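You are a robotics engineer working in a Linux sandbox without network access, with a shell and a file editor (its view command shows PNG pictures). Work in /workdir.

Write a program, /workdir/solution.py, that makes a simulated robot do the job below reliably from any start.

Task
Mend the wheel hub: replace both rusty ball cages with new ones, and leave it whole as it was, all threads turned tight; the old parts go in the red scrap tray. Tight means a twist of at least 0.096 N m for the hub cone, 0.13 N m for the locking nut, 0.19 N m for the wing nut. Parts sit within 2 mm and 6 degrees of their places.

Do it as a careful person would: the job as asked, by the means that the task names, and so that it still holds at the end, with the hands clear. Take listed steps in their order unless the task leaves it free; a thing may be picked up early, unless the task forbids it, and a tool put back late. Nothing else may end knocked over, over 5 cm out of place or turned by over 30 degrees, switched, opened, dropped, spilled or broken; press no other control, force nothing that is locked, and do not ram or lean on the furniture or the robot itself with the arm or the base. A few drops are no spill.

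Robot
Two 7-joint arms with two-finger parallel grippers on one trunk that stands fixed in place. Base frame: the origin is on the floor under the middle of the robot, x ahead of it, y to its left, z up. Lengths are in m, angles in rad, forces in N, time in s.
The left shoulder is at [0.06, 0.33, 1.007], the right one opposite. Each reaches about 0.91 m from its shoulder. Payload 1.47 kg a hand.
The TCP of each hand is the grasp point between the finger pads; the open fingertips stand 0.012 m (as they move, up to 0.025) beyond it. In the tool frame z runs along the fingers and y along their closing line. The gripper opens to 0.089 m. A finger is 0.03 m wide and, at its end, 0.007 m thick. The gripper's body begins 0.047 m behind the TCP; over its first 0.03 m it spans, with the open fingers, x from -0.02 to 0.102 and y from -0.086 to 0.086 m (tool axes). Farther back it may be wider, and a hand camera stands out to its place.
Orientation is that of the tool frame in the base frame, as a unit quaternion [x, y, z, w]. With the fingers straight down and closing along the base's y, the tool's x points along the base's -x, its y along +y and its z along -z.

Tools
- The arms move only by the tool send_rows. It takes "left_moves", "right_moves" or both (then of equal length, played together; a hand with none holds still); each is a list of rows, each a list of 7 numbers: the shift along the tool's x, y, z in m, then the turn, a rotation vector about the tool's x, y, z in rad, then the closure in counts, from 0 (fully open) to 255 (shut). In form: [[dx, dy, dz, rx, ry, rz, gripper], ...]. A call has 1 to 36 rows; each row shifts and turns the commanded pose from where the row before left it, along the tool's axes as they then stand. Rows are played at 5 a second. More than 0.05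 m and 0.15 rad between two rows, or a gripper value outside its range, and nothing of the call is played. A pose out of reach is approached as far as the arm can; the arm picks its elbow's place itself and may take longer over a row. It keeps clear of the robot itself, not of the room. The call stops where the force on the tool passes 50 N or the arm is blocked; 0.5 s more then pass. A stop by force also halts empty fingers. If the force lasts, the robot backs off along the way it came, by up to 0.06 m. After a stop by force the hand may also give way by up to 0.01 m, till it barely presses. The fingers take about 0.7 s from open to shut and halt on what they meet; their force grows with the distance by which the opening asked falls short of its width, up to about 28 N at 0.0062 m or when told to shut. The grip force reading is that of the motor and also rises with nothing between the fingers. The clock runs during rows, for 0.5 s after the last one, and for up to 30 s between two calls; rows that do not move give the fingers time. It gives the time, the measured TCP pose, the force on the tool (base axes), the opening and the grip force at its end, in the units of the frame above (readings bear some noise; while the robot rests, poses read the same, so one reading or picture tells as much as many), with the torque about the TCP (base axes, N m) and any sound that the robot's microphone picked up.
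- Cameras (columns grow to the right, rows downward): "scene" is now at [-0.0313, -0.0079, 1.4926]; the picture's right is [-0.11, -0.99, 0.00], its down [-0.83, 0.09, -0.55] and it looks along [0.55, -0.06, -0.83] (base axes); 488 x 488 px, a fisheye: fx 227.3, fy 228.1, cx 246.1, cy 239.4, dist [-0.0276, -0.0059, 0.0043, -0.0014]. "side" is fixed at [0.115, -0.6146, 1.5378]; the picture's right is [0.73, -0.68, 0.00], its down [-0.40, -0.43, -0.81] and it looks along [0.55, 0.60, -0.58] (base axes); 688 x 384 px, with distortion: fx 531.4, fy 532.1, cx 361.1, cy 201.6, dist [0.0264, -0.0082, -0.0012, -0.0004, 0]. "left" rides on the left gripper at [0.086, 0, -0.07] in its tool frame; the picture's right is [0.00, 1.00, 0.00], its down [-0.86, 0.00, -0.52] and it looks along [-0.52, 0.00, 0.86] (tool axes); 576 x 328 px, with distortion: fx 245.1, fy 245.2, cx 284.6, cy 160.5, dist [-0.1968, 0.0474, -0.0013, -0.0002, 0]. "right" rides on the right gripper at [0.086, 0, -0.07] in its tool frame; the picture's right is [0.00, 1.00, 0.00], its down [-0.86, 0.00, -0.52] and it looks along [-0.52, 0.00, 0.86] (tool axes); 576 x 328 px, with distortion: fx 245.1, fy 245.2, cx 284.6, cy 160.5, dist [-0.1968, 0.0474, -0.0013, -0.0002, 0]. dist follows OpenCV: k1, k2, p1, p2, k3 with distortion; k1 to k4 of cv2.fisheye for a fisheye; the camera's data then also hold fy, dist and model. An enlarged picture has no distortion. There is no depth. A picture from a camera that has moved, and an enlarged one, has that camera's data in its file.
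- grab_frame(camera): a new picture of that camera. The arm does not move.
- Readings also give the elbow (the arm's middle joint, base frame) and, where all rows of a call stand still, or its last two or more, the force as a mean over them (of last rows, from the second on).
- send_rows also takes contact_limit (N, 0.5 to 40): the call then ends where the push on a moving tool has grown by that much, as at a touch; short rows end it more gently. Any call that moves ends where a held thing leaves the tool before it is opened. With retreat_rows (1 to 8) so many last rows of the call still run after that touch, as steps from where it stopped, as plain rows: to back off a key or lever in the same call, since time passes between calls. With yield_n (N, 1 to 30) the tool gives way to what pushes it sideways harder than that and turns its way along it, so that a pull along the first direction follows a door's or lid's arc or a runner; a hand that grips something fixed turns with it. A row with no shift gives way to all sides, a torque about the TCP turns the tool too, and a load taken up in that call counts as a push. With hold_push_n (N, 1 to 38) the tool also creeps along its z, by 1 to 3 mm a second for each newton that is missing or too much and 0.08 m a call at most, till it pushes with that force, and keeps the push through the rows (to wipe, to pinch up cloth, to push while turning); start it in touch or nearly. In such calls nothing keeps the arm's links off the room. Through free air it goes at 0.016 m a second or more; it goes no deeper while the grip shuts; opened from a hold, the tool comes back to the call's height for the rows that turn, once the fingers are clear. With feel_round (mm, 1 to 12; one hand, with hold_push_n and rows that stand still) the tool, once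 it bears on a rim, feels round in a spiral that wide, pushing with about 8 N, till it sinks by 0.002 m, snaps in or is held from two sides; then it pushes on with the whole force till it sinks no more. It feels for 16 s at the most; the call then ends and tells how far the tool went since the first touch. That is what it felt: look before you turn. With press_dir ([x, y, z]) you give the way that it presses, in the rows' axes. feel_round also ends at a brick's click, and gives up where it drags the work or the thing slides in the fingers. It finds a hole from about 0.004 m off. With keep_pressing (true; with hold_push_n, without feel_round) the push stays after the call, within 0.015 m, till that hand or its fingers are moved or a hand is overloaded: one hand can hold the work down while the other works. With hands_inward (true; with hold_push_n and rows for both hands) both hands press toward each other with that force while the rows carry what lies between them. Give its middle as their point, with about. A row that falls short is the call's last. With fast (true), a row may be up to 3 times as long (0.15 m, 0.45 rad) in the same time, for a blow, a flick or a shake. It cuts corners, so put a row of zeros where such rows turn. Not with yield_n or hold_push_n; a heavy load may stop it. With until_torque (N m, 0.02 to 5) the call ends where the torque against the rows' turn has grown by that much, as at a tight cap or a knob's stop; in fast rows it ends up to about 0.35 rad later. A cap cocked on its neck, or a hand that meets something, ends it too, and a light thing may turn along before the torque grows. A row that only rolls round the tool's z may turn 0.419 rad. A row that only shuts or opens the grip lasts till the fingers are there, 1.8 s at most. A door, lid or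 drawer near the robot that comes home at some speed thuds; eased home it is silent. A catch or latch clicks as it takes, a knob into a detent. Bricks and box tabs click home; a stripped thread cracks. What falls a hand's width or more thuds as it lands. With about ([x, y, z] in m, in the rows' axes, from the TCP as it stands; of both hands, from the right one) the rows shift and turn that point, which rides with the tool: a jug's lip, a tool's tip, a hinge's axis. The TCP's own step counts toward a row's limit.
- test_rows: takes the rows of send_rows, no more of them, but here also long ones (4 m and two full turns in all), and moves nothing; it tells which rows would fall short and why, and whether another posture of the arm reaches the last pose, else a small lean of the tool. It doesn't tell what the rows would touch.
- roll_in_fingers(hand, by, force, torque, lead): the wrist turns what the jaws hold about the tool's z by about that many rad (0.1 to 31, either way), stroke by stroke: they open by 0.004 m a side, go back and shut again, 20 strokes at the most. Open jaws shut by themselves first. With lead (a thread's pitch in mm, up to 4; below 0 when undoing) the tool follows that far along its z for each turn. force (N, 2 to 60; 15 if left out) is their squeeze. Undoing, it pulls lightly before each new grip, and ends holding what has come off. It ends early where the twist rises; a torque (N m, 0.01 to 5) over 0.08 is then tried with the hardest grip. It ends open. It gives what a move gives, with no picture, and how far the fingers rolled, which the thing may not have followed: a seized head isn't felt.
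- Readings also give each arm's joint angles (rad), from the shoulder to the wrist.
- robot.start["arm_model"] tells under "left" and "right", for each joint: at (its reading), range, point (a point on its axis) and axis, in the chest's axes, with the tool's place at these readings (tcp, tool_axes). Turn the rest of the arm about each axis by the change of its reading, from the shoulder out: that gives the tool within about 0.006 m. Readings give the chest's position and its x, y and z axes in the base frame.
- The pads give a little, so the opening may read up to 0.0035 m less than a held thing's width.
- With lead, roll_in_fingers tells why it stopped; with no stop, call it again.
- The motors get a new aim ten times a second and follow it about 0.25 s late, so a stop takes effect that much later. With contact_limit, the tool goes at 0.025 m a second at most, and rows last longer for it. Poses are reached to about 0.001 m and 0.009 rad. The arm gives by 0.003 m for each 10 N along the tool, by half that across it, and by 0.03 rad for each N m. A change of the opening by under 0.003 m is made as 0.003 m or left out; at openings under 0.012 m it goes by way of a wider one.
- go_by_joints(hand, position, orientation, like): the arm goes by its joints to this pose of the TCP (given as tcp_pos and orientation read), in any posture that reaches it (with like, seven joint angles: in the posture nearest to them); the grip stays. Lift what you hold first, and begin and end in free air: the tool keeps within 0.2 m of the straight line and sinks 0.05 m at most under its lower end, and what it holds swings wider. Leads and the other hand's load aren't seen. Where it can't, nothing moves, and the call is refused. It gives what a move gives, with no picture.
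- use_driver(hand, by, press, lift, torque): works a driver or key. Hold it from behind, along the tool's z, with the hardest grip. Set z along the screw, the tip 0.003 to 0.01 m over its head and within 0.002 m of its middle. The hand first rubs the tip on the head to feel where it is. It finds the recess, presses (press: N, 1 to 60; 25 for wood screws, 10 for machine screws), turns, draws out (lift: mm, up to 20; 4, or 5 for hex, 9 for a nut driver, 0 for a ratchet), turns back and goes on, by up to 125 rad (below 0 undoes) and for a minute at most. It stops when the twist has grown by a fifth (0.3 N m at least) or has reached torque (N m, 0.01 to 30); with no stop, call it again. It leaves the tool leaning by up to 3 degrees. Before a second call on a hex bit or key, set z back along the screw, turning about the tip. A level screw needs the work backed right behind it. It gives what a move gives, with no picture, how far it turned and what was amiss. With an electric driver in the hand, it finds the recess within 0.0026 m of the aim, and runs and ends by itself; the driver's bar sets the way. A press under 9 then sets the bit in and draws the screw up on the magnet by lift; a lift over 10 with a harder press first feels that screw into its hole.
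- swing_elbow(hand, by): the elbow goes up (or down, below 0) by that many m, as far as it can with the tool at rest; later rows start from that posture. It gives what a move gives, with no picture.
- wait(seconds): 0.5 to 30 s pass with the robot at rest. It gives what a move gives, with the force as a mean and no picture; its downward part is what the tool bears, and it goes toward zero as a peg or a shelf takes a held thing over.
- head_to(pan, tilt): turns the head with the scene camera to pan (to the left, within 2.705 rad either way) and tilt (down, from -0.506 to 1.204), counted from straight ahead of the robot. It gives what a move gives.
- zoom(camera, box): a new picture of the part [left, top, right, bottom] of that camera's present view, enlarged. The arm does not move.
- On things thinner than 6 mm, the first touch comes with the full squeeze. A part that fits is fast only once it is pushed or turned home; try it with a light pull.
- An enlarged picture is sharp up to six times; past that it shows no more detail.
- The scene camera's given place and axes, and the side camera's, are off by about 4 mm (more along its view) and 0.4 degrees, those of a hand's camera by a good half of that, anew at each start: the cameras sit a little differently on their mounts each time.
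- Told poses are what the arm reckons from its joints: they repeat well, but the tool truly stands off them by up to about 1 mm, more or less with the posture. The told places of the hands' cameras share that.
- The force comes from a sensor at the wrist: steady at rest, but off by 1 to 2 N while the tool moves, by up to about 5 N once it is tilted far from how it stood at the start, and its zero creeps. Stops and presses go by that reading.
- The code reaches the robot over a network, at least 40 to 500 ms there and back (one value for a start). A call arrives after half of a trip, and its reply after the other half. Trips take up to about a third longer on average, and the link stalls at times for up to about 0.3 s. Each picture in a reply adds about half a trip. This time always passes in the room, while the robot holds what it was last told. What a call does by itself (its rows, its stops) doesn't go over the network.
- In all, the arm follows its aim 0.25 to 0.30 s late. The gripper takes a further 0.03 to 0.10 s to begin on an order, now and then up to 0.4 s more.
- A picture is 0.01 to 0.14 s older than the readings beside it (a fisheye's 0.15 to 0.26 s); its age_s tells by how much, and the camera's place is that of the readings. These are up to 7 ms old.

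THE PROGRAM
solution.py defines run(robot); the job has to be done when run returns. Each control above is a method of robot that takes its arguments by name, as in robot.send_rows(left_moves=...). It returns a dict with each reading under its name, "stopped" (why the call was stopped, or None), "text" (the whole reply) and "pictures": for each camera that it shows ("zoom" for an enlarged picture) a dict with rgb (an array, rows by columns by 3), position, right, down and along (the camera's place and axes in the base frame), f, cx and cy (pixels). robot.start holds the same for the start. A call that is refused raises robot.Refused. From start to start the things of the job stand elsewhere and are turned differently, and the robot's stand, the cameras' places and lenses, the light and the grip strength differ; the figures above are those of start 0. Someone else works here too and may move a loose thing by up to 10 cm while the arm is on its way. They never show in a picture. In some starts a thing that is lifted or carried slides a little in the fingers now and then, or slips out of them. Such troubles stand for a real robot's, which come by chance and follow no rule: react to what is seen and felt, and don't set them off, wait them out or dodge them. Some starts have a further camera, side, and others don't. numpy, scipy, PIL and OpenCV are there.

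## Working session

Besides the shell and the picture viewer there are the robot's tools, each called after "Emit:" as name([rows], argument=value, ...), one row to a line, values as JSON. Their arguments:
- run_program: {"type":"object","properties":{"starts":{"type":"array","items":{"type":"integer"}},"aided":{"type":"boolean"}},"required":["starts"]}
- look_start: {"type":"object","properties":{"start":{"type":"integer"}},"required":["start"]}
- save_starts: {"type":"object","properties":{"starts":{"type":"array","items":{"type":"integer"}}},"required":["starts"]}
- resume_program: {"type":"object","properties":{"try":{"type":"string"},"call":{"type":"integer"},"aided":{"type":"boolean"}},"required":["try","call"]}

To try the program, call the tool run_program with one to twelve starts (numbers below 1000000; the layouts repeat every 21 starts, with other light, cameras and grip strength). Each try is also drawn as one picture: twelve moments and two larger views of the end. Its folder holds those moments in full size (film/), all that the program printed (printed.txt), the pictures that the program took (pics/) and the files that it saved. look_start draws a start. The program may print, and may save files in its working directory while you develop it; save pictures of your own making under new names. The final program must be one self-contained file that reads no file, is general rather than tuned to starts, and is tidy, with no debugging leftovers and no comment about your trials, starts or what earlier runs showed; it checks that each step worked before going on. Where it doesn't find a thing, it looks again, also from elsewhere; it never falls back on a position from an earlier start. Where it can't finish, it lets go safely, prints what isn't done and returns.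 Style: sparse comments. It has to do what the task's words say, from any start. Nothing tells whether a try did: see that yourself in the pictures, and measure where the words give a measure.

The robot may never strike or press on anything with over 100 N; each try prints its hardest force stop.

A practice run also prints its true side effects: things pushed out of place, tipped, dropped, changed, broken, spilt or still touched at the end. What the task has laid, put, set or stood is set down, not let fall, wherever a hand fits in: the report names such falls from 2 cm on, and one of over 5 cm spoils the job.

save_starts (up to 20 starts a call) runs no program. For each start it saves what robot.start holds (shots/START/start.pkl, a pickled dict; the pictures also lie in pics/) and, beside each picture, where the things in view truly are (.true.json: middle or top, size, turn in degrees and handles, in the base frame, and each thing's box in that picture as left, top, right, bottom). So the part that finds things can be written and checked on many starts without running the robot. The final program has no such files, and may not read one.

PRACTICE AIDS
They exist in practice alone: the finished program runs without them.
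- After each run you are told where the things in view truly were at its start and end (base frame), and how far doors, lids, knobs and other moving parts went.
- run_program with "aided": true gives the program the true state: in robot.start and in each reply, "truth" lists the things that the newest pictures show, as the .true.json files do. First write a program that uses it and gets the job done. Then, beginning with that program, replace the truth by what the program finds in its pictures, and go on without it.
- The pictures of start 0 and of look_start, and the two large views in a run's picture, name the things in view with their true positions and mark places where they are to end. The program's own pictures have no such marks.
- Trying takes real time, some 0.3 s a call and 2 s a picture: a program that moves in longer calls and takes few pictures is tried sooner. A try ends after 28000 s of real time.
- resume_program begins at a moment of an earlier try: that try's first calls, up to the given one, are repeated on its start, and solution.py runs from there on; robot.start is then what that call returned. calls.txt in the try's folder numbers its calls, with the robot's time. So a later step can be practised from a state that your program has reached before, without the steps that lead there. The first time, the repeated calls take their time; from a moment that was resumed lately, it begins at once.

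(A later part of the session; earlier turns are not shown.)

```bash
cd /workdir && ls runs/032_start6; for s in 6 17; do echo "== $s"; tail -45 runs/032_start$s/log.txt | cut -c1-170; done
```

```text
calls.txt
film
film.png
log.txt
p000.pkl
p001.pkl
p002.pkl
p003.pkl
p004.pkl
p005.pkl
p006.pkl
p007.pkl
p008.pkl
p009.pkl
p010.pkl
p011.pkl
p012.pkl
p013.pkl
p014.pkl
p015.pkl
p016.pkl
p017.pkl
p018.pkl
p019.pkl
p020.pkl
p021.pkl
p022.pkl
p023.pkl
p024.pkl
p025.pkl
p026.pkl
p027.pkl
p028.pkl
p029.pkl
p030.pkl
p031.pkl
p032.pkl
p033.pkl
pics
printed.txt
solution.py
state00.pk
state01.pk
state02.pk
state03.pk
state04.pk
state05.pk
state06.pk
state07.pk
== 6
 381      . 10 contact=4 [10.6 -102.5 0.7] yaw 1.24 w40.2 F [0.1, 0.5, 0.6] Tz -0.01 q [ 0.4  1.1  0.1  0.8 -0.1  1.2 -1.4] ez 1.08 
 381 < reach  True 
 381 > grip upper rusty cage
 382      . 1  [10.8 -102.5 1.7] yaw 1.24 w25.4 F [0.5, 0.0, 2.0] Tz -0.01 q [ 0.4  1.1  0.1  0.8 -0.1  1.2 -1.4] ez 1.08 
 382 < grip upper rusty cage True place [10.2 -103.2 0.0] undone 0.00 err None true [('[10.0 -103.7 3.6]', 117.0, 0)]
 384    in hand upper rusty cage [-0.3 -0.7  3.1] tilt 0
 384      . 6 contact=10 [10.3 -103.0 29.5] yaw 1.24 w25.4 F [0.1, 0.2, -0.6] Tz -0.01 q [ 0.4  1.1  0.1  0.8 -0.1  1.3 -1.4] ez 1.09 
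 384 < pick upper rusty cage  place None undone 0.00 err None true [('[10.0 -103.7 32.6]', 117.0, 0)]
 384 > scrap upper rusty cage
 389      . 21  [-40.9 -214.9 37.6] yaw -0.28 w25.4 F [0.1, 0.3, -0.4] Tz -0.01 q [ 0.5  1.2  0.3  0.6 -0.3  1.4 -2.8] ez 1.06 
 389    picture 24 left
 389    share red 1.000
 391      . 20 contact=3 [-39.1 -216.0 23.9] yaw -0.28 w25.4 F [0.3, 0.6, 0.3] Tz 0.0 q [ 0.5  1.3  0.3  0.5 -0.3  1.4 -2.8] ez 1.05 stopped in row 6 (left hand): the for
 391 > find_tray 
 394      . 8  [-69.7 -187.6 204.8] yaw -0.26 w25.4 F [0.3, 0.4, -0.5] Tz -0.01 q [ 0.5  0.9  0.3  0.6 -0.3  1.6 -2.8] ez 1.14 
 394    picture 25 left
 395      . 3  [-44.3 -146.1 204.8] yaw -0.19 w25.4 F [0.3, 0.3, -0.2] Tz -0.01 q [ 0.4  0.9  0.3  0.6 -0.3  1.6 -2.8] ez 1.14 
 395    picture 26 left
 395 < find_tray   
 399      . 8  [-40.9 -216.0 41.0] yaw -0.28 w25.4 F [0.5, 0.4, -0.3] Tz -0.01 q [ 0.5  1.2  0.3  0.6 -0.3  1.4 -2.8] ez 1.06 
 399    picture 27 left
 399    share red 0.998
 401      . 20 contact=3 [-38.4 -216.4 24.0] yaw -0.28 w25.4 F [0.0, 0.6, 0.1] Tz -0.01 q [ 0.5  1.2  0.3  0.6 -0.3  1.4 -2.8] ez 1.05 stopped in row 6 (left hand): the f
 401 > find_tray 
 404      . 8  [-70.5 -186.9 202.8] yaw -0.26 w25.4 F [0.4, 0.3, -0.2] Tz 0.0 q [ 0.4  0.9  0.4  0.6 -0.3  1.6 -2.8] ez 1.15 
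 404    picture 28 left
 406      . 3  [-43.6 -145.9 204.9] yaw -0.19 w25.4 F [0.2, 0.2, -0.3] Tz -0.01 q [ 0.4  1.   0.3  0.5 -0.3  1.7 -2.8] ez 1.13 
 406    picture 29 left
 406 < find_tray   
 408      . 8  [-40.8 -216.4 39.6] yaw -0.28 w25.4 F [0.4, 0.5, 0.3] Tz -0.01 q [ 0.5  1.2  0.3  0.6 -0.3  1.4 -2.8] ez 1.06 
 408    picture 30 left
 408    share red 1.000
 410      . 20 contact=3 [-40.3 -216.6 23.9] yaw -0.28 w25.4 F [0.3, 0.5, 0.6] Tz 0.0 q [ 0.5  1.2  0.3  0.6 -0.3  1.3 -2.8] ez 1.06 stopped in row 6 (left hand): the for
 410 > find_tray 
 412      . 8  [-69.4 -187.5 205.1] yaw -0.26 w25.4 F [0.4, 0.3, -0.2] Tz 0.0 q [ 0.5  1.   0.3  0.6 -0.3  1.6 -2.8] ez 1.14 
 412    picture 31 left
 414      . 3  [-43.6 -145.2 205.1] yaw -0.19 w25.4 F [0.3, 0.4, -0.1] Tz -0.01 q [ 0.4  1.   0.3  0.6 -0.3  1.6 -2.8] ez 1.14 
 414    picture 32 left
 414 < find_tray   
 416      . 8  [-40.9 -215.9 41.0] yaw -0.28 w25.4 F [0.2, 0.2, 0.4] Tz -0.02 q [ 0.5  1.2  0.3  0.6 -0.3  1.4 -2.8] ez 1.07 
 416    picture 33 left
 416    share red 0.999
 419      . 20 contact=3 [-39.9 -216.6 23.9] yaw -0.28 w25.4 F [0.2, 0.5, 0.6] Tz -0.01 q [ 0.5  1.2  0.3  0.6 -0.3  1.3 -2.8] ez 1.06 stopped in row 6 (left hand): the f
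 420      . 16 contact=3 [-39.6 -216.8 23.9] yaw -0.28 w25.4 F [0.4, 0.6, 0.1] Tz -0.01 q [ 0.5  1.2  0.3  0.6 -0.3  1.4 -2.8] ez 1.06 stopped in row 2 (left hand): the f
 426      . 24  [-197.1 100.9 280.8] yaw 0.73 w39.4 F [0.0, 0.2, -0.1] Tz -0.01 q [-0.1 -0.1  0.3  1.9  0.   1.4 -2.3] ez 1.30 
== 17
 467      . 15  [-5.1 -189.1 35.0] yaw 0.93 w39.5 F [-0.9, -0.9, -0.2] Tz -0.01 q [ 0.5  1.2  0.3  0.6 -0.3  1.4 -1.5] ez 1.06 
 469      . 10 contact=4 [-5.2 -188.4 24.7] yaw 0.93 w39.5 F [-1.0, -0.5, 0.7] Tz -0.02 q [ 0.5  1.2  0.3  0.6 -0.3  1.3 -1.5] ez 1.06 stopped in row 6 (left hand): the f
 469 < reach  False 
 471      . 3  [-7.7 -186.5 62.6] yaw 0.93 w39.5 F [-0.6, -0.5, -0.3] Tz -0.01 q [ 0.5  1.2  0.3  0.6 -0.3  1.4 -1.5] ez 1.08 
 471 > confirm lower rusty cage
 475      . 15  [-6.2 -187.5 49.3] yaw 0.13 w49.7 F [-0.9, -0.8, -0.1] Tz -0.01 q [ 0.5  1.2  0.4  0.6 -0.3  1.4 -2.3] ez 1.07 
 475    picture 29 zoom
 475    match 0.81 [-7.1 -187.6 4.0] yaw 0.0
 475 < confirm lower rusty cage 0.8083334 place [-5.8 -188.6 4.0] undone 0.00 err None true [('[-6.0 -189.2 8.4]', -116.0, 0), ('[12.0 -254.2 8.4]', -109.0, 0)]
 475 > reach 
 481      . 20  [-6.2 -188.7 35.3] yaw 2.93 w39.5 F [-1.1, -0.7, -0.1] Tz -0.01 q [ 0.6  1.2  0.   0.6 -0.   1.3  0.4] ez 1.07 
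 483      . 10 contact=4 [-5.4 -189.0 24.5] yaw 2.93 w39.5 F [-0.7, -0.5, 0.4] Tz 0.0 q [ 0.6  1.2  0.   0.6 -0.   1.3  0.4] ez 1.06 stopped in row 6 (left hand): the for
 483 < reach  False 
 485      . 3  [-8.5 -186.6 63.2] yaw 2.93 w39.5 F [-0.8, -0.9, -0.2] Tz -0.01 q [ 0.6  1.1  0.   0.6 -0.   1.4  0.4] ez 1.08 
 485 > confirm lower rusty cage
 490      . 20  [-7.0 -188.0 47.2] yaw 0.13 w49.7 F [-1.0, -0.5, -0.4] Tz 0.0 q [ 0.5  1.2  0.4  0.6 -0.3  1.4 -2.3] ez 1.07 
 490    picture 30 zoom
 490    match 0.78 [-6.8 -187.6 4.0] yaw 0.0
 490 < confirm lower rusty cage 0.778585 place [-5.5 -188.5 4.0] undone 0.00 err None true [('[-6.0 -189.2 8.4]', -116.0, 0), ('[12.0 -254.2 8.4]', -109.0, 0)]
 490 > reach 
 495      . 18  [-5.7 -187.9 32.3] yaw 2.03 w39.5 F [-0.6, -0.9, -0.1] Tz 0.0 q [ 0.6  1.2  0.1  0.6 -0.1  1.3 -0.5] ez 1.07 
 497      . 10 contact=4 [-5.9 -188.6 24.7] yaw 2.03 w39.5 F [-1.0, -0.3, 0.5] Tz -0.01 q [ 0.6  1.2  0.1  0.7 -0.1  1.3 -0.5] ez 1.07 stopped in row 6 (left hand): the f
 497 < reach  False 
 498      . 3  [-7.4 -187.4 64.0] yaw 2.03 w39.5 F [-0.9, -0.8, 0.0] Tz 0.0 q [ 0.6  1.1  0.1  0.6 -0.1  1.4 -0.5] ez 1.08 
 498 > confirm lower rusty cage
 503      . 18  [-6.1 -188.3 47.8] yaw 0.13 w49.7 F [-1.0, -0.6, -0.7] Tz -0.01 q [ 0.5  1.2  0.3  0.6 -0.3  1.4 -2.3] ez 1.07 
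 503    picture 31 zoom
 503    match 0.80 [-6.5 -187.9 4.0] yaw 0.0
 503 < confirm lower rusty cage 0.79898673 place [-5.2 -188.8 4.0] undone 0.00 err None true [('[-6.0 -189.2 8.4]', -116.0, 0), ('[12.0 -254.2 8.4]', -109.0, 0)]
 503 > reach 
 509      . 22  [-5.1 -189.2 33.8] yaw 3.58 w39.5 F [-0.4, -0.6, 0.0] Tz -0.02 q [ 0.6  1.2 -0.1  0.6  0.1  1.4  1. ] ez 1.06 
 511      . 10 contact=4 [-5.2 -188.9 24.5] yaw 3.58 w39.5 F [-0.9, -0.4, 0.5] Tz 0.0 q [ 0.6  1.2 -0.1  0.6  0.1  1.3  1. ] ez 1.06 stopped in row 6 (left hand): the for
 511 < reach  False 
 512      . 3  [-7.7 -186.5 63.5] yaw 3.58 w39.5 F [-0.9, -0.8, -0.7] Tz -0.01 q [ 0.6  1.1 -0.1  0.6  0.1  1.4  1. ] ez 1.08 
 512 > confirm lower rusty cage
 517      . 22  [-6.8 -188.1 47.1] yaw 0.13 w49.7 F [-0.7, -0.6, -0.3] Tz 0.0 q [ 0.5  1.2  0.4  0.6 -0.3  1.4 -2.3] ez 1.07 
 517    picture 32 zoom
 517    match 0.78 [-6.6 -188.0 4.0] yaw 0.0
 517 < confirm lower rusty cage 0.7848957 place [-5.2 -189.0 4.0] undone 0.00 err None true [('[-6.0 -189.2 8.4]', -116.0, 0), ('[12.0 -254.2 8.4]', -109.0, 0)]
 517 > reach 
 523      . 23  [-5.1 -188.9 33.7] yaw 4.23 w39.5 F [-1.1, -0.7, -0.7] Tz 0.0 q [ 0.7  1.2 -0.1  0.6  0.1  1.3  1.7] ez 1.07 
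 525      . 10 contact=4 [-5.2 -188.7 24.8] yaw 4.23 w39.5 F [-1.2, -0.3, 0.7] Tz 0.0 q [ 0.7  1.2 -0.1  0.6  0.1  1.3  1.7] ez 1.07 stopped in row 6 (left hand): the for
 525 < reach  False 
 527      . 3  [-7.3 -187.0 64.6] yaw 4.23 w39.5 F [-1.3, -0.3, -0.2] Tz -0.01 q [ 0.7  1.2 -0.1  0.6  0.1  1.4  1.7] ez 1.08 
 534      . 30  [-199.5 99.9 279.6] yaw 0.63 w52.8 F [-0.7, -0.7, -0.2] Tz 0.0 q [ 1.1 -0.3 -0.7  2.  -0.2  1.4 -2. ] ez 1.30 
```

```bash
cd /workdir && grep -h "stopped in row 6" runs/032_start6/log.txt | tail -1; for s in 50 51; do grep -A12 "> scrap" runs/028_start$s/log.txt | cut -c1-150 | grep -v picture | head -26; done; ls runs/032_start17/pics | tail -5; cat dev/pk.py | head -30
```

```text
 419      . 20 contact=3 [-39.9 -216.6 23.9] yaw -0.28 w25.4 F [0.2, 0.5, 0.6] Tz -0.01 q [ 0.5  1.2  0.3  0.6 -0.3  1.3 -2.8] ez 1.06 stopped in row 6 (left hand): the force on the tool changed by as much
 388 > scrap upper rusty cage
 391      . 13  [13.9 -256.8 40.0] yaw 2.57 w25.3 F [0.5, 0.0, -0.2] Tz -0.03 q [ 0.5  0.7  0.1  1.9  0.1 -0.4 -0.1] ez 1.19 
 391    share red 0.982
 397      . 20 contact=3 [13.1 -256.1 7.6] yaw 2.57 w25.3 F [0.6, -0.2, 0.3] Tz -0.03 q [ 0.5  0.8  0.1  1.9  0.1 -0.4 -0.1] ez 1.17 stopped in row 20
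 398      . 3  [12.1 -256.3 47.8] yaw 2.58 w39.3 F [0.4, 0.1, -0.6] Tz -0.04 q [ 0.5  0.7  0.1  1.9  0.1 -0.3 -0.1] ez 1.19 
 398 < scrap upper rusty cage  place None undone 0.00 err None true [('[13.5 -257.0 8.0]', -109.0, 0)]
 398 > count_scrap 
 398 > find_tray 
 404      . 22  [-17.0 -233.1 205.1] yaw -0.04 w88.5 F [0.1, 0.0, -0.3] Tz 0.0 q [ 0.5  0.9  0.3  0.6 -0.2  1.6 -2.6] ez 1.15 
 404 < find_tray   
--
 473 > scrap lower rusty cage
 476      . 12  [14.0 -210.9 39.6] yaw -0.21 w25.3 F [0.4, 0.0, -0.2] Tz -0.01 q [ 0.2  0.8  0.4  1.6 -0.7  0.6 -2.3] ez 1.19 
 476    share red 0.997
 481    in hand lower rusty cage [1.1 0.1 3.8] tilt 18
 481      . 20 contact=3 [14.4 -211.0 12.2] yaw -0.21 w25.3 F [0.3, -0.2, 0.3] Tz 0.0 q [ 0.2  0.8  0.4  1.6 -0.8  0.5 -2.3] ez 1.18 stopped in row 16
 483      . 3  [13.7 -211.2 52.3] yaw -0.21 w39.3 F [0.3, 0.1, -0.2] Tz -0.02 q [ 0.2  0.7  0.4  1.6 -0.7  0.6 -2.4] ez 1.19 
 483 < scrap lower rusty cage  place None undone 0.00 err None true [('[14.5 -211.0 8.0]', -117.0, 0), ('[13.5 -257.0 8.0]', -109.0, 0)]
 483 > count_scrap 
 483 > find_tray 
 487      . 11  [-17.0 -231.2 204.7] yaw -0.04 w88.7 F [0.3, -0.2, -0.3] Tz 0.0 q [ 0.4  1.   0.5  0.6 -0.4  1.6 -2.5] ez 1.14 
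 487 < find_tray   
 360 > scrap upper rusty cage
 364      . 13  [11.2 -254.7 38.5] yaw 2.46 w25.6 F [-0.2, 0.1, 0.1] Tz -0.02 q [ 0.7  0.9  0.   1.6  0.  -0.2 -0. ] ez 1.15 
 364    share red 0.997
 369      . 20 contact=3 [11.3 -255.2 7.7] yaw 2.46 w25.2 F [0.0, 0.0, 0.4] Tz -0.02 q [ 0.7  1.   0.   1.6  0.  -0.3 -0. ] ez 1.13 stopped in row 19 
 370      . 3  [10.4 -254.7 47.3] yaw 2.46 w38.4 F [-0.3, 0.2, -0.3] Tz -0.02 q [ 0.7  0.9 -0.   1.6  0.  -0.2 -0. ] ez 1.16 
 370 < scrap upper rusty cage  place None undone 0.00 err None true [('[12.2 -255.5 7.5]', -109.0, 0)]
 370 > count_scrap 
 370 > find_tray 
 376      . 22  [-60.3 -196.0 205.4] yaw -0.16 w88.8 F [-0.1, 0.0, 0.0] Tz 0.0 q [ 0.6  0.9  0.3  0.6 -0.3  1.6 -2.5] ez 1.14 
 376 < find_tray   
--
 437 > scrap lower rusty cage
 440      . 12  [10.2 -210.2 37.9] yaw -0.33 w25.6 F [-0.3, 0.0, -0.8] Tz -0.01 q [ 0.3  0.9  0.5  1.3 -0.7  0.7 -2.4] ez 1.14 
 440    share red 0.997
 444    in hand lower rusty cage [1.3 0.8 3.8] tilt 18
 444      . 20 contact=3 [10.9 -210.2 11.7] yaw -0.33 w25.6 F [-0.3, 0.3, 0.5] Tz -0.01 q [ 0.4  1.   0.4  1.3 -0.8  0.7 -2.4] ez 1.13 stopped in row 
 445      . 3  [10.8 -209.9 51.4] yaw -0.33 w38.4 F [0.1, 0.3, -0.1] Tz -0.03 q [ 0.3  0.9  0.5  1.3 -0.7  0.7 -2.4] ez 1.15 
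 445 < scrap lower rusty cage  place None undone 0.00 err None true [('[11.2 -209.5 7.5]', -119.0, 0), ('[12.2 -255.5 7.5]', -109.0, 0)]
 445 > count_scrap 
 445 > find_tray 
 448      . 11  [-59.9 -195.1 205.2] yaw -0.16 w88.8 F [0.0, 0.1, 0.4] Tz -0.01 q [ 0.5  0.9  0.6  0.6 -0.4  1.6 -2.5] ez 1.14 
 448 < find_tray   
255_zoom.png
261_zoom.json
261_zoom.png
266_zoom.json
266_zoom.png
import sys, pickle, cv2, numpy as np, glob
def pm(files, out, n=3, gamma=0.7, scale=1):
    ims=[]
    for f in files:
        im=pickle.load(open(f,'rb'))['rgb'][:,:,::-1]
        im=np.clip((im/255.)**gamma*255,0,255).astype(np.uint8)
        if scale!=1: im=cv2.resize(im,None,fx=scale,fy=scale,interpolation=cv2.INTER_AREA if scale<1 else cv2.INTER_CUBIC)
        cv2.putText(im,f.split('start')[-1][:-4],(4,16),0,0.5,(0,255,255),1); ims.append(im)
    H=max(i.shape[0] for i in ims); W=max(i.shape[1] for i in ims)
    ims=[cv2.copyMakeBorder(i,0,H-i.shape[0],0,W-i.shape[1],0) for i in ims]
    while len(ims)%n: ims.append(np.zeros_like(ims[0]))
    cv2.imwrite(out,np.vstack([np.hstack(ims[i:i+n]) for i in range(0,len(ims),n)]))
if __name__=='__main__':
    pm(sys.argv[3:],'/tmp/v/m.png',int(sys.argv[1]),scale=float(sys.argv[2]))
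```

View /workdir/runs/032_start17/film.png

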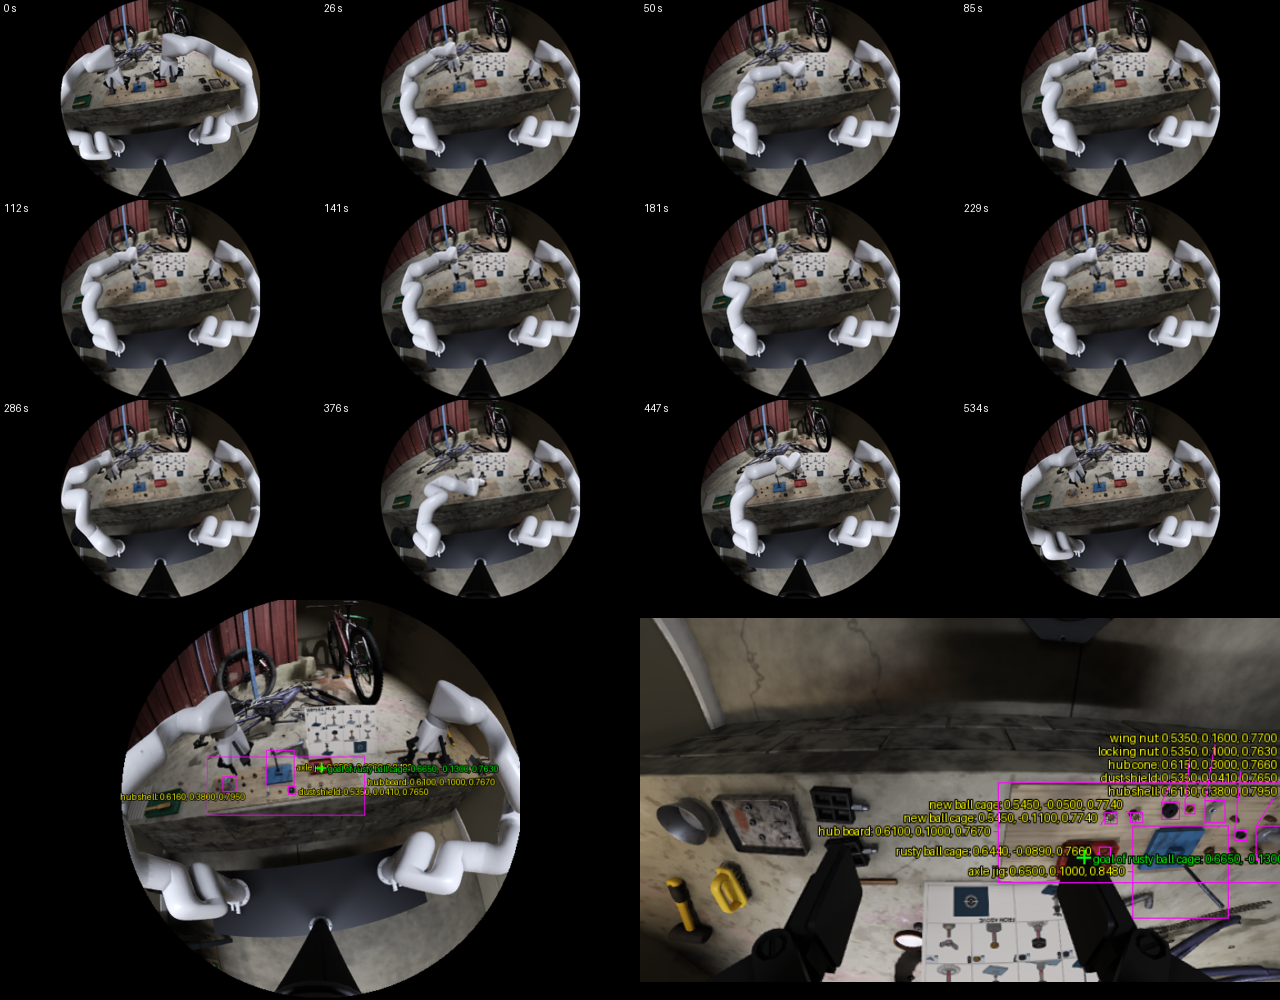

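```bash
cd /workdir && for s in 10 2; do echo "== $s"; grep -n -E "DROP|^ *[0-9]+ [<>] (scrap|pick|search|lose|stand_up|strip|fit|take|grip|sweep)" runs/032_start$s/log.txt | cut -c1-175 | awk 'f||/DROP/{f=1;print}' | head -52; done
```

```text
== 10
305: 366 DROP upper rusty cage [('[7.3 -253.5 8.4]', 0)]
307: 366 > search upper rusty cage
316: 374 < search upper rusty cage  place [7.6 -252.2 4.0] undone 0.00 err None true [('[7.3 -253.5 8.4]', -112.0, 0)]
317: 374 > pick upper rusty cage
327: 384 > grip upper rusty cage
329: 385 < grip upper rusty cage True place [7.9 -252.1 4.0] undone 0.00 err None true [('[7.3 -253.5 8.4]', -112.0, 0)]
332: 387 < pick upper rusty cage  place None undone 0.00 err None true [('[6.3 -253.5 38.4]', -112.0, 0)]
333: 387 > scrap upper rusty cage
348: 403 < scrap upper rusty cage  place [14.4 -249.0 4.0] undone 0.00 err None true [('[13.3 -250.5 8.4]', -101.0, 0)]
349: 403 < strip upper rusty cage  place [14.4 -249.0 4.0] undone 0.00 err None true [('[13.3 -250.5 8.4]', -101.0, 0)]
351: 403 > strip hub shell
357: 407 > take hub shell
364: 421 > grip hub shell
366: 423 < grip hub shell True place None undone 0.00 err None true [('[-0.7 -0.5 92.4]', -90.0, 0)]
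369: 429 < take hub shell True place None undone 0.00 err None true [('[-1.7 -0.5 242.4]', -90.0, 0)]
378: 440 < strip hub shell  place [-33.9 280.6 0.0] undone 0.00 err [-1.1  0.2] true [('[-34.7 279.5 37.4]', -65.0, 0)]
380: 440 > strip lower rusty cage
381: 440 > take lower rusty cage
388: 456 > grip lower rusty cage
390: 457 < grip lower rusty cage True place None undone 0.00 err None true [('[13.3 -250.5 8.4]', -101.0, 0)]
392: 464 < take lower rusty cage True place None undone 0.00 err None true [('[13.3 -250.5 8.4]', -101.0, 0)]
393: 464 > scrap lower rusty cage
409: 477 < scrap lower rusty cage  place [12.6 -205.0 4.0] undone 0.00 err None true [('[12.3 -205.5 8.4]', -120.0, 0), ('[13.3 -250.5 8.4]', -101.0, 0)]
410: 477 < strip lower rusty cage  place [12.6 -205.0 4.0] undone 0.00 err None true [('[12.3 -205.5 8.4]', -120.0, 0), ('[13.3 -250.5 8.4]', -101.0, 0)]
412: 477 > fit new lower cage
413: 477 > pick new lower cage
423: 488 > grip new lower cage
425: 489 < grip new lower cage True place [-105.7 -210.0 12.0] undone 0.00 err None true [('[-105.7 -150.5 16.4]', -90.0, 0), ('[-105.7 -209.5 16.4]', -90.0, 0)]
428: 491 < pick new lower cage  place None undone 0.00 err None true [('[-105.7 -150.5 16.4]', -90.0, 0), ('[-105.7 -210.5 46.4]', -90.0, 0)]
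437: 510 < fit new lower cage  place None undone 0.00 err None true [('[-105.7 -150.5 16.4]', -90.0, 0), ('[-0.7 -0.5 56.4]', -93.0, 0)]
439: 510 > fit hub shell
440: 510 > pick hub shell
450: 520 > grip hub shell
452: 521 < grip hub shell True place [-33.9 280.4 0.0] undone 0.00 err [-1.1  0.2] true [('[-34.7 279.5 37.4]', -65.0, 0)]
455: 523 < pick hub shell  place None undone 0.00 err [-1.1  0.2] true [('[-34.7 280.5 67.4]', -65.0, 0)]
458: 530 DROP hub shell [('[-14.7 135.5 27.4]', 90)]
460: 530 > take hub shell
468: 543 > grip hub shell
470: 544 < grip hub shell False place None undone 0.00 err [-1.1  0.2] true [('[-14.7 135.5 27.4]', 172.0, 90)]
472: 546 < take hub shell False place None undone 0.00 err [-1.1  0.2] true [('[-14.7 135.5 27.4]', 172.0, 90)]
477: 549 > take hub shell
485: 562 > grip hub shell
487: 563 < grip hub shell False place None undone 0.00 err [-1.1  0.2] true [('[-14.7 135.5 27.4]', 172.0, 90)]
489: 565 < take hub shell False place None undone 0.00 err [-1.1  0.2] true [('[-14.7 135.5 27.4]', 172.0, 90)]
494: 568 > take hub shell
503: 581 > grip hub shell
505: 582 < grip hub shell False place None undone 0.00 err [-1.1  0.2] true [('[-14.7 135.5 27.4]', 172.0, 90)]
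507: 584 < take hub shell False place None undone 0.00 err [-1.1  0.2] true [('[-14.7 135.5 27.4]', 172.0, 90)]
512: 587 > take hub shell
518: 597 > grip hub shell
520: 598 < grip hub shell False place None undone 0.00 err [-1.1  0.2] true [('[-14.7 135.5 27.4]', 172.0, 90)]
522: 600 < take hub shell False place None undone 0.00 err [-1.1  0.2] true [('[-14.7 135.5 27.4]', 172.0, 90)]
== 2
208: 259 DROP locking nut [('[-115.7 1.5 4.5]', 0)]
210: 259 > search locking nut
225: 268 < search locking nut  place [-114.2 0.9 0.0] undone 6.53 err None true [('[-115.7 1.5 4.5]', -108.0, 0)]
226: 268 > pick locking nut
236: 275 > grip locking nut
238: 276 < grip locking nut True place [-114.1 0.7 0.0] undone 6.53 err None true [('[-114.7 1.5 4.5]', -113.0, 0)]
241: 278 < pick locking nut  place None undone 6.53 err None true [('[-115.7 1.5 34.5]', -113.0, 0)]
250: 286 < strip locking nut  place [-114.6 -0.8 0.0] undone 6.53 err [-2.1  1.3] true [('[-115.7 -0.5 4.5]', -145.0, 0)]
252: 286 > strip dust shield
258: 289 > take dust shield
267: 302 > grip dust shield
269: 303 < grip dust shield True place None undone 0.00 err None true [('[-0.7 0.5 139.5]', -93.0, 0)]
272: 307 < take dust shield True place None undone 0.00 err None true [('[-0.7 0.5 211.5]', -93.0, 0)]
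281: 316 < strip dust shield  place [-114.8 -60.1 0.0] undone 0.00 err [-1.9  1.6] true [('[-115.7 -59.5 6.5]', -92.0, 0)]
283: 316 > strip hub cone
289: 321 > take hub cone
297: 333 > grip hub cone
299: 334 < grip hub cone True place None undone 0.00 err None true []
304: 342 > grip hub cone
306: 344 < grip hub cone True place None undone 0.70 err None true []
309: 351 > grip hub cone
311: 352 < grip hub cone True place None undone 1.53 err None true []
314: 359 > grip hub cone
316: 360 < grip hub cone True place None undone 2.36 err None true []
320: 368 < take hub cone True place None undone 3.20 err None true []
329: 381 < strip hub cone  place [-34.2 199.9 0.0] undone 3.20 err [-1.2  1.5] true [('[-34.7 200.5 7.5]', 50.0, 0)]
331: 381 > strip upper rusty cage
332: 381 > take upper rusty cage
336: 396 > grip upper rusty cage
338: 397 < grip upper rusty cage True place None undone 0.00 err None true [('[-0.7 -0.5 127.5]', -90.0, 0)]
341: 401 < take upper rusty cage True place None undone 0.00 err None true [('[-0.7 -0.5 208.5]', -90.0, 0)]
342: 401 > scrap upper rusty cage
344: 407 DROP upper rusty cage [('[13.3 -208.5 7.5]', 180)]
346: 407 > search upper rusty cage
355: 415 < search upper rusty cage  place [15.4 -208.6 4.0] undone 0.00 err None true [('[13.3 -208.5 7.5]', -167.0, 180)]
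356: 415 > pick upper rusty cage
366: 425 > grip upper rusty cage
368: 426 < grip upper rusty cage True place [15.4 -208.6 4.0] undone 0.00 err None true [('[14.3 -207.5 7.5]', -167.0, 180)]
371: 428 < pick upper rusty cage  place None undone 0.00 err None true [('[14.3 -208.5 38.5]', -167.0, 180)]
372: 428 > scrap upper rusty cage
387: 445 < scrap upper rusty cage  place [16.7 -249.9 4.0] undone 0.00 err None true [('[14.3 -250.5 7.5]', -170.0, 180)]
388: 445 < strip upper rusty cage  place [16.7 -249.9 4.0] undone 0.00 err None true [('[14.3 -250.5 7.5]', -170.0, 180)]
390: 445 > strip hub shell
396: 450 > take hub shell
402: 463 > grip hub shell
404: 465 < grip hub shell True place None undone 0.00 err None true [('[-0.7 0.5 91.5]', -90.0, 0)]
407: 472 < take hub shell True place None undone 0.00 err None true [('[-0.7 0.5 241.5]', -90.0, 0)]
411: 478 DROP hub shell [('[6.3 269.5 25.5]', 90)]
413: 478 > search hub shell
428: 486 > stand_up hub shell
434: 490 > pick hub shell
444: 499 > grip hub shell
```

```bash
cd /workdir && grep -l -E "Slipped|left the tool" runs/02[5-8]_start*/log.txt; for f in $(grep -l -E "Slipped|left the tool" runs/02[5-8]_start*/log.txt); do echo "== $f"; grep -m1 -B7 -A3 -E "Slipped|left the tool" $f | cut -c1-260; done
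```

```text
runs/027_start29/log.txt
runs/028_start45/log.txt
== runs/027_start29/log.txt
 349 > grip upper rusty cage
 350      . 1  [0.1 0.0 125.5] yaw 2.92 w25.2 F [-3.1, 2.2, 1.4] Tz -0.21 q [ 0.3  0.5 -0.1  2.4 -0.  -1.   0. ] ez 1.24 
 350 < grip upper rusty cage True place None undone 0.00 err None true [('[0.1 -0.1 127.4]', -90.0, 0)]
 354    in hand upper rusty cage [ 0.1 -0.6  3.3] tilt 0
 354      . 17 contact=10 [-0.0 -0.6 205.1] yaw 2.92 w25.2 F [-2.7, 2.3, -1.0] Tz -0.22 q [ 0.3  0.2 -0.1  2.5 -0.  -0.8  0. ] ez 1.28 
 354 < take upper rusty cage True place None undone 0.00 err None true [('[0.1 -1.1 208.4]', -90.0, 0)]
 354 > scrap upper rusty cage
 355      . 13  [9.9 -125.2 204.3] yaw 2.58 w0.0 F [-2.0, 2.6, -0.6] Tz -0.19 q [ 0.4  0.2 -0.   2.3  0.1 -0.4 -0.1] ez 1.28 stopped in row 5 (left hand): the held thing left the tool; the comman heard: thud
 355 ** SLIPPED in scrap upper rusty cage [9.9 -125.2 204.3]
 355 > count_scrap 
 355 > find_tray 
== runs/028_start45/log.txt
 496      . 9  [-35.6 279.5 30.3] yaw 0.76 w65.3 F [0.5, -0.3, 0.1] Tz 0.02 q [ 0.1  0.3 -0.4  2.2 -1.3  0.2 -1.4] ez 1.28 
 499      . 10 contact=4 [-35.6 279.6 -0.6] yaw 0.76 w65.3 F [0.5, -0.2, 0.2] Tz 0.03 q [ 0.2  0.4 -0.5  2.2 -1.4  0.2 -1.2] ez 1.26 
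 499 < reach  True 
 499 > grip hub shell
 501      . 1  [-35.4 279.7 -0.2] yaw 0.76 w49.9 F [0.6, -0.2, 0.1] Tz 0.02 q [ 0.2  0.4 -0.5  2.2 -1.4  0.2 -1.2] ez 1.26 
 501 < grip hub shell True place [-34.9 279.8 0.0] undone 0.00 err [-0.8 -0.6] true [('[-35.7 281.2 36.5]', -62.0, 0)]
 502    in hand hub shell [9.8 7.  6.8] tilt 2
 502      . 3  [-35.5 280.2 30.7] yaw 0.76 w7.2 F [0.3, -0.2, 0.3] Tz 0.01 q [ 0.2  0.3 -0.5  2.2 -1.3  0.2 -1.4] ez 1.28 stopped in row 3 (left hand): the held thing left the tool; the comman
 502 ** SLIPPED in pick hub shell [-35.5 280.2 30.7]
 502 > search hub shell
 506      . 12  [-57.5 259.0 205.3] yaw 0.76 w88.8 F [0.4, 0.1, -0.4] Tz 0.02 q [ 0.   0.3 -0.3  1.7  0.1  1.2 -2.7] ez 1.28 
```

```bash
cd /workdir && diff dev/main_031.py dev/main.py | grep -E "^<" | cut -c1-150 | head -120
```

```text
< FROM_CUP = Grasp.pinch(0.003, -70, np.array([-0.015, 0, 0.0249]), ahead=-0.003)
<                    0.017, 0.146, Grasp.pinch(0.001), Thread(6.0, 0.29, TURN * 5 / 6, 0.027))
<                  0.052, 0.055, Grasp.pinch(0.0645, 40, np.array([0, 0, 0.0103])))
<         cv2.fillConvexPoly(top, pixels(disc(shape.hole), shape.face), 0, shift=4)
<         """Score up to 1, place and yaw of the best fit of an upright shape near foot."""
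<         self.scrapped, self.held = 0, None
<     def clearance(self, place, yaw):
<         return np.hypot(max(x - 0.05, -0.125 - x, 0), max(abs(y) - 0.09, 0)) - 0.026
<         """The share of the open fingers that would come down on the tray's rim, the plate or another part."""
<         taken |= self.on_plate(fingers, 0.002) & ~self.on_plate(part.place, 0)
<         for other in self.parts:
<             if other is not part and other.place is not None:
<                 taken |= apart(fingers, other.place) < other.shape.radius + 0.002
<         easy = max(bearing(place), bearing(self.axle)) + EASY
<                     + 5 * sum(abs(yaw - each) < 0.5 for each in avoid) - 1000 * min(self.clearance(place, yaw), 0.016))
<         return min(bearing(place) + EASY + np.arange(-0.15, 0.8 if lean else 5.6, 0.05), key=cost)
<         if self.clearance(goal, yaw) < 0.015 and goal[2] < height:
<                     return view
<         x, y = np.moveaxis(rotate(places[..., :2] - self.origin, -self.heading), -1, 0)
<         free = (x > -0.175) & (x < 0.095) & (np.abs(y) < 0.425)
<         for other in self.parts:
<             if other is not part and other.place is not None:
<                 free &= apart(places, other.place) > 0.022
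<         return free & ~self.in_tray(places, 0.012) if part.shape is RUSTY_CAGE else free
<         """Looks closely where the part should stand; gives the hand's yaw, the place seen and the part's yaw."""
<         arm.ride(FINGERTIPS)
<         arm.jaws(max(part.width + 0.02, 0.05))
<         self.travel(face + 0.04 * UP, yaw)
<         view = self.look(face, 0.04)
<         score, place, turned = view.match(part.shape, part.place, 0.014, 0.0002, partial(self.vacant, part))
<         return (yaw, place, turned) if score > 0.4 else None
<         """Brings the part's place up to date if it stands near it."""
<             seen = self.inspect(part)
<             if seen is None:
<                 return False
<             yaw, place, part.yaw = seen
<             before, part.place = part.place, place - at(rotate(error, yaw), 0)
<                 return True
<         return False
<     def search(self, part, guess, level=0.0):
<         """Looks all over the board for a part, from near the guess outward, then from the other side."""
<                 view = self.look(foot + part.shape.face * UP, 0.085)
<                 shape = part.shape.from_afar or part.shape
<                 score, part.place, _ = view.match(shape, foot, 0.1, 0.0006, partial(self.vacant, part))
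<                 if score > 0.27 and self.confirm(part):
<                     return
<         part.place = None
<         raise Trouble(f'the {part.name} is not to be seen')
<         seen = self.inspect(part)
<         if seen is None or apart(seen[1], part.place) > 0.006:
<             yaw, place, part.yaw = seen
<         """Takes a part up from the board or its pedestal, wherever it stands by now."""
<             grasp, place = part.grasp, part.place
<             if part.shape in (NEW_CAGE, RUSTY_CAGE) and place[2] < self.board + PEDESTAL / 2:
<                 grasp = FROM_ABOVE
<             else:
<                 part.home = place
<             if not self.reach(place, yaw, grasp, part.width + 0.014):
<                 blocked.append(yaw)
<             elif self.grip(part, place):
<                 arm.to(arm.target + 0.03 * UP, step=0.01).run()
<                 return
<             spot = sorted(ends, key=lambda end: -apart(end, self.axle))[self.scrapped]
<                     self.release(cage)
<                     return
<         raise Trouble('the tray takes no cage')
< 
<     def count_scrap(self):
<         middle = self.tray[0]
<         view = self.look(middle, 0.07)
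<         found = []
< 
<         def allowed(places):
<             return np.all([self.in_tray(places, 0)] + [apart(places, each) > 0.015 for each in found], axis=0)
< 
<         for _ in range(2):
<             score, place, _ = view.match(RUSTY_CAGE, middle, 0.07, 0.0005, allowed)
<             if score > 0.5:
<                 found.append(place)
<         return len(found)
<         arm, grasp = self.arm, part.grasp
<         arm, rusty = self.arm, part.shape is RUSTY_CAGE
<         spot = None if rusty else self.free_spot()
<                 if not rusty:
<                     return self.set_down(part, spot, arm.lean)
<                 self.held = None
<                 if apart(arm.position, self.axle) < 0.02:
<                     continue
<             last_seen = arm.position
<             if rusty and self.count_scrap() > self.scrapped:
<                 self.scrapped += 1
<                 return
<             self.search(part, last_seen)
<                 self.held = None
<                 if apart(arm.position, self.axle) > 0.02:
<                     self.search(part, arm.position)
<                 elif arm.position[2] < self.board + AXLE_TOP - 0.004:
```

```bash
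cd /workdir && awk '/DROP hub shell/{f=1} f' runs/032_start43/log.txt | grep -v picture | sed -E 's/ Tz .* ez [0-9.]+//; s/undone 0.00 err [^t]*//' | cut -c1-150 | head -75
```

```text
 440 DROP hub shell [('[-39.3 99.9 26.4]', 90)]
 440 ** SLIPPED in set_down hub shell [-36.3 279.9 204.9]
 440 > search hub shell
 444      . 9  [-55.7 257.1 204.6] yaw 0.84 w88.8 F [-0.1, 0.2, -0.3] 
 444    match 0.07 [63.9 226.5 0.0] yaw 0.0
 444    match 0.04 [63.9 200.1 0.0] yaw 0.5
 446      . 5  [-107.6 315.1 205.0] yaw 0.98 w88.8 F [-0.2, -0.1, -0.1] 
 446    match 0.09 [-148.0 413.4 0.0] yaw 0.0
 446    match 0.08 [-167.2 423.0 0.0] yaw 1.6
 448      . 6  [0.9 316.1 203.9] yaw 0.90 w88.8 F [0.0, 0.3, -0.5] 
 448    match 0.11 [94.0 257.4 0.0] yaw 0.0
 448    match 0.07 [94.0 239.4 0.0] yaw 1.5
 451      . 8  [-113.3 150.3 205.0] yaw 0.68 w88.8 F [-0.2, -0.2, -0.7] 
 451    match 0.35 [-19.6 109.0 0.0] yaw 0.0
 451 > confirm hub shell
 456      . 18  [-17.9 109.3 113.3] yaw 4.30 w71.7 F [0.2, 0.0, 0.5] 
 456    match 0.18 [-25.8 96.4 0.0] yaw 0.0
 456 < confirm hub shell 0 place [-19.6 109.0 0.0] true [('[-39.3 99.9 26.4]', -103.0, 90)]
 456    match 0.63 [-29.8 95.8 0.0] yaw 2.8
 456 > confirm hub shell
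 458      . 6  [-30.2 95.9 65.9] yaw 4.63 w88.8 F [-0.3, 0.1, 0.0] 
 458    match 0.53 [-42.8 93.6 0.0] yaw 2.9
 460      . 3  [-41.7 93.2 65.1] yaw 4.67 w88.8 F [0.0, 0.3, -0.1] 
 460    match 0.51 [-42.3 90.6 0.0] yaw 2.9
 460 < confirm hub shell 0.50763476 place [-40.7 90.8 0.0] true [('[-39.3 99.9 26.4]', -103.0, 90)]
 460 > stand_up hub shell
 460 > free_spot 
 466      . 23  [-56.2 257.3 204.3] yaw 0.84 w88.8 F [-0.3, 0.2, -0.5] 
 466    share bare_wood 1.000
 466 < free_spot  [0.61491086 0.52876848 0.75860025] 
 466 > pick hub shell
 466 > confirm hub shell
 472      . 22  [-40.1 91.2 65.8] yaw 4.77 w88.8 F [-0.3, 0.4, 0.3] 
 472    match 0.53 [-42.3 90.2 0.0] yaw 2.9
 472 < confirm hub shell 0.52517563 place [-40.7 90.6 0.0] true [('[-39.3 99.9 26.4]', -103.0, 90)]
 472 > reach 
 476      . 13  [-41.1 89.9 204.7] yaw 5.67 w37.5 F [-0.2, -0.2, 0.3] 
 484      . 35 contact=4 [-40.4 90.9 29.5] yaw 5.67 w37.5 F [-0.2, -0.1, -0.4] 
 486      . 10 contact=4 [-40.5 90.6 14.3] yaw 5.67 w38.1 F [-0.5, 0.2, -0.3] stopped in row 7 (left hand): the force on the tool changed by as much
 486 < reach  False 
 487      . 3  [-40.2 90.5 54.6] yaw 5.67 w37.5 F [-0.2, 0.2, -0.1] 
 487 > confirm hub shell
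 491      . 16  [-39.8 90.6 67.1] yaw 4.77 w88.5 F [-0.4, 0.1, 0.0] 
 491    match 0.53 [-42.1 90.0 0.0] yaw 2.9
 491 < confirm hub shell 0.5312278 place [-40.4 90.4 0.0] true [('[-39.3 99.9 26.4]', -102.0, 90)]
 491 > reach 
 496      . 13  [-40.3 88.9 204.7] yaw 5.67 w37.2 F [-0.2, 0.3, 0.0] 
 504      . 35 contact=4 [-40.8 90.2 29.8] yaw 5.67 w37.2 F [-0.2, 0.3, -0.3] 
 506      . 10 contact=4 [-40.3 92.3 13.1] yaw 5.67 w37.2 F [-0.4, 0.5, 0.2] stopped in row 8 (left hand): the force on the tool changed by as much
 506 < reach  False 
 507      . 3  [-40.3 91.1 53.6] yaw 5.67 w37.2 F [-0.3, 0.0, -0.3] 
 507 > confirm hub shell
 512      . 16  [-40.3 89.2 66.6] yaw 4.77 w88.8 F [-0.4, -0.2, -0.2] 
 512    match 0.53 [-42.2 90.0 0.0] yaw 2.9
 512 < confirm hub shell 0.5317523 place [-40.6 90.4 0.0] true [('[-39.3 98.9 25.4]', -100.0, 90)]
 512 > reach 
 516      . 13  [-40.8 90.4 205.2] yaw 5.67 w37.5 F [-0.1, 0.2, -0.4] 
 524      . 35 contact=4 [-41.5 89.5 29.9] yaw 5.67 w37.5 F [-0.1, 0.0, 0.1] 
 526      . 10 contact=4 [-40.5 90.5 14.3] yaw 5.67 w37.5 F [-0.5, 0.3, 0.3] stopped in row 8 (left hand): the force on the tool changed by as much
 526 < reach  False 
 527      . 3  [-41.4 89.4 53.9] yaw 5.66 w37.5 F [-0.1, 0.4, -0.3] 
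 527 > confirm hub shell
 532      . 16  [-40.1 89.5 65.6] yaw 4.77 w88.8 F [0.1, 0.1, -0.3] 
 532    match 0.53 [-43.0 89.8 0.0] yaw 2.9
 532 < confirm hub shell 0.5282921 place [-41.4 90.2 0.0] true [('[-40.3 98.9 25.4]', -99.0, 90)]
 532 > reach 
 536      . 13  [-41.7 89.0 205.7] yaw 5.67 w38.1 F [-1.1, -0.5, 0.1] 
 544      . 35 contact=4 [-41.6 89.7 30.3] yaw 5.67 w38.1 F [-0.2, 0.1, -0.4] 
 546      . 10 contact=4 [-41.1 91.5 12.8] yaw 5.67 w38.1 F [-0.3, 0.8, 0.2] stopped in row 8 (left hand): the force on the tool changed by as much
 546 < reach  False 
 547      . 3  [-42.0 90.3 52.2] yaw 5.66 w38.1 F [-0.2, -0.1, -0.7] 
 547 > confirm hub shell
 552      . 16  [-41.1 89.1 67.0] yaw 4.77 w88.8 F [0.6, 0.5, -0.2] 
 552    match 0.52 [-45.0 91.4 0.0] yaw 2.9
 552 < confirm hub shell 0.5246078 place [-43.4 91.8 0.0] true [('[-42.3 98.9 25.4]', -98.0, 90)]
```

```bash
cd /workdir && grep -E "^ (458|460|472) +picture" runs/032_start43/log.txt; grep -E "picture" runs/032_start10/log.txt | tail -4;  awk '/DROP hub shell/{f=1} f' runs/032_start10/log.txt | grep -E "match|reach|grip" | sed -E 's/undone 0.00 err [^t]*//' | cut -c1-130 | sed -n 17,34p; awk '/DROP new/{f=1} f' runs/032_start16/log.txt | grep -E "DROP|match|confirm|picture" | sed -E 's/undone 0.00 err [^t]*//' | cut -c1-150 | head -24
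```

```text
 458    picture 33 zoom
 460    picture 34 zoom
 472    picture 36 zoom
 684    picture 50 zoom
 702    picture 51 zoom
 718    picture 52 zoom
 734    picture 53 zoom
 604    match 0.28 [-9.6 97.2 0.0] yaw 0.0
 610    match 0.16 [-18.4 104.0 0.0] yaw 0.0
 610    match 0.26 [-37.8 100.2 0.0] yaw 0.4
 615    match 0.27 [-7.5 98.4 0.0] yaw 0.0
 620    match 0.17 [-9.3 105.0 0.0] yaw 0.0
 620    match 0.26 [-38.1 100.2 0.0] yaw 0.4
 625    match 0.29 [-25.1 96.6 0.0] yaw 0.0
 631    match 0.12 [-18.3 100.6 0.0] yaw 0.0
 631    match 0.32 [-35.3 100.8 0.0] yaw 0.4
 633    match 0.26 [-21.3 112.0 0.0] yaw 1.2
 639    match 0.11 [87.3 -140.0 0.0] yaw 0.0
 639    match 0.18 [81.3 -219.8 0.0] yaw 1.6
 643    match 0.22 [2.7 158.6 0.0] yaw 0.0
 643    match 0.66 [-14.7 135.2 0.0] yaw 1.5
 645    match 0.59 [-15.9 136.4 0.0] yaw 1.4
 651    match 0.57 [-15.6 136.6 0.0] yaw 1.4
 651 > reach 
 660 < reach  False 
 525 DROP new lower cage [('[-104.9 -150.1 16.4]', 0), ('[-77.9 -153.1 4.4]', 0)]
 529    picture 37 zoom
 529    match 0.45 [-76.0 -153.1 0.0] yaw 0.5
 529 > confirm new lower cage
 532    picture 38 zoom
 532    match 0.32 [-76.4 -151.9 0.0] yaw 0.0
 532 < confirm new lower cage 0 place [-76.0 -153.1 0.0] true [('[-104.9 -150.1 16.4]', -90.0, 0), ('[-77.9 -153.1 4.4]', -107.0, 0)]
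 536    picture 39 zoom
 536    match 0.46 [-77.7 -151.3 0.0] yaw 0.1
 536 > confirm new lower cage
 539    picture 40 zoom
 539    match 0.34 [-76.1 -151.9 0.0] yaw 0.0
 539 < confirm new lower cage 0 place [-77.7 -151.3 0.0] true [('[-104.9 -150.1 16.4]', -90.0, 0), ('[-77.9 -153.1 4.4]', -107.0, 0)]
 543    picture 41 zoom
 543    match 0.18 [-50.1 -62.9 0.0] yaw 0.2
 546    picture 42 zoom
 546    match 0.20 [-77.5 -151.3 0.0] yaw 0.1
 548    picture 43 zoom
 548    match 0.17 [-0.1 -63.5 0.0] yaw 0.4
 552    picture 44 zoom
 552    match 0.12 [-174.3 -332.1 0.0] yaw 0.3
 554    picture 45 zoom
 554    match 0.07 [89.3 -423.9 0.0] yaw 0.3
 559    picture 46 zoom
```

```bash
cd /workdir && python dev/pk.py 2 1 runs/032_start43/p034.pkl runs/032_start10/p050.pkl runs/032_start16/p038.pkl runs/032_start16/p037.pkl; awk '/DROP hub shell/{f=1} f' runs/032_start10/log.txt | grep -A6 "> reach" | sed -n '/^ 651/,$p' | head -12 | sed -E 's/ Tz .* ez [0-9.]+//' | cut -c1-150
```

```text
 651 > reach 
 658      . 26  [-13.0 137.5 30.0] yaw 4.55 w37.7 F [-0.1, -0.4, 0.0] 
 660      . 10 contact=4 [-12.3 136.8 11.4] yaw 4.55 w37.7 F [-1.9, -0.2, -0.3] stopped in row 9 (left hand): the force on the tool changed by as much
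 660 < reach  False 
 661      . 3  [-12.8 137.1 51.6] yaw 4.55 w37.7 F [-0.2, -0.3, -0.3] 
 661 > confirm hub shell
 667      . 24  [-13.7 137.7 65.5] yaw 0.35 w88.8 F [-0.5, -0.3, 0.6] 
--
 667 > reach 
 674      . 26  [-13.5 137.2 30.2] yaw 4.55 w37.7 F [-0.4, -0.5, -0.5] 
 677      . 10 contact=4 [-13.7 136.9 3.0] yaw 4.55 w37.2 F [-1.6, -0.4, 0.4] stopped in row 10 (left hand): the force on the tool changed by as muc
 677 < reach  False 
```

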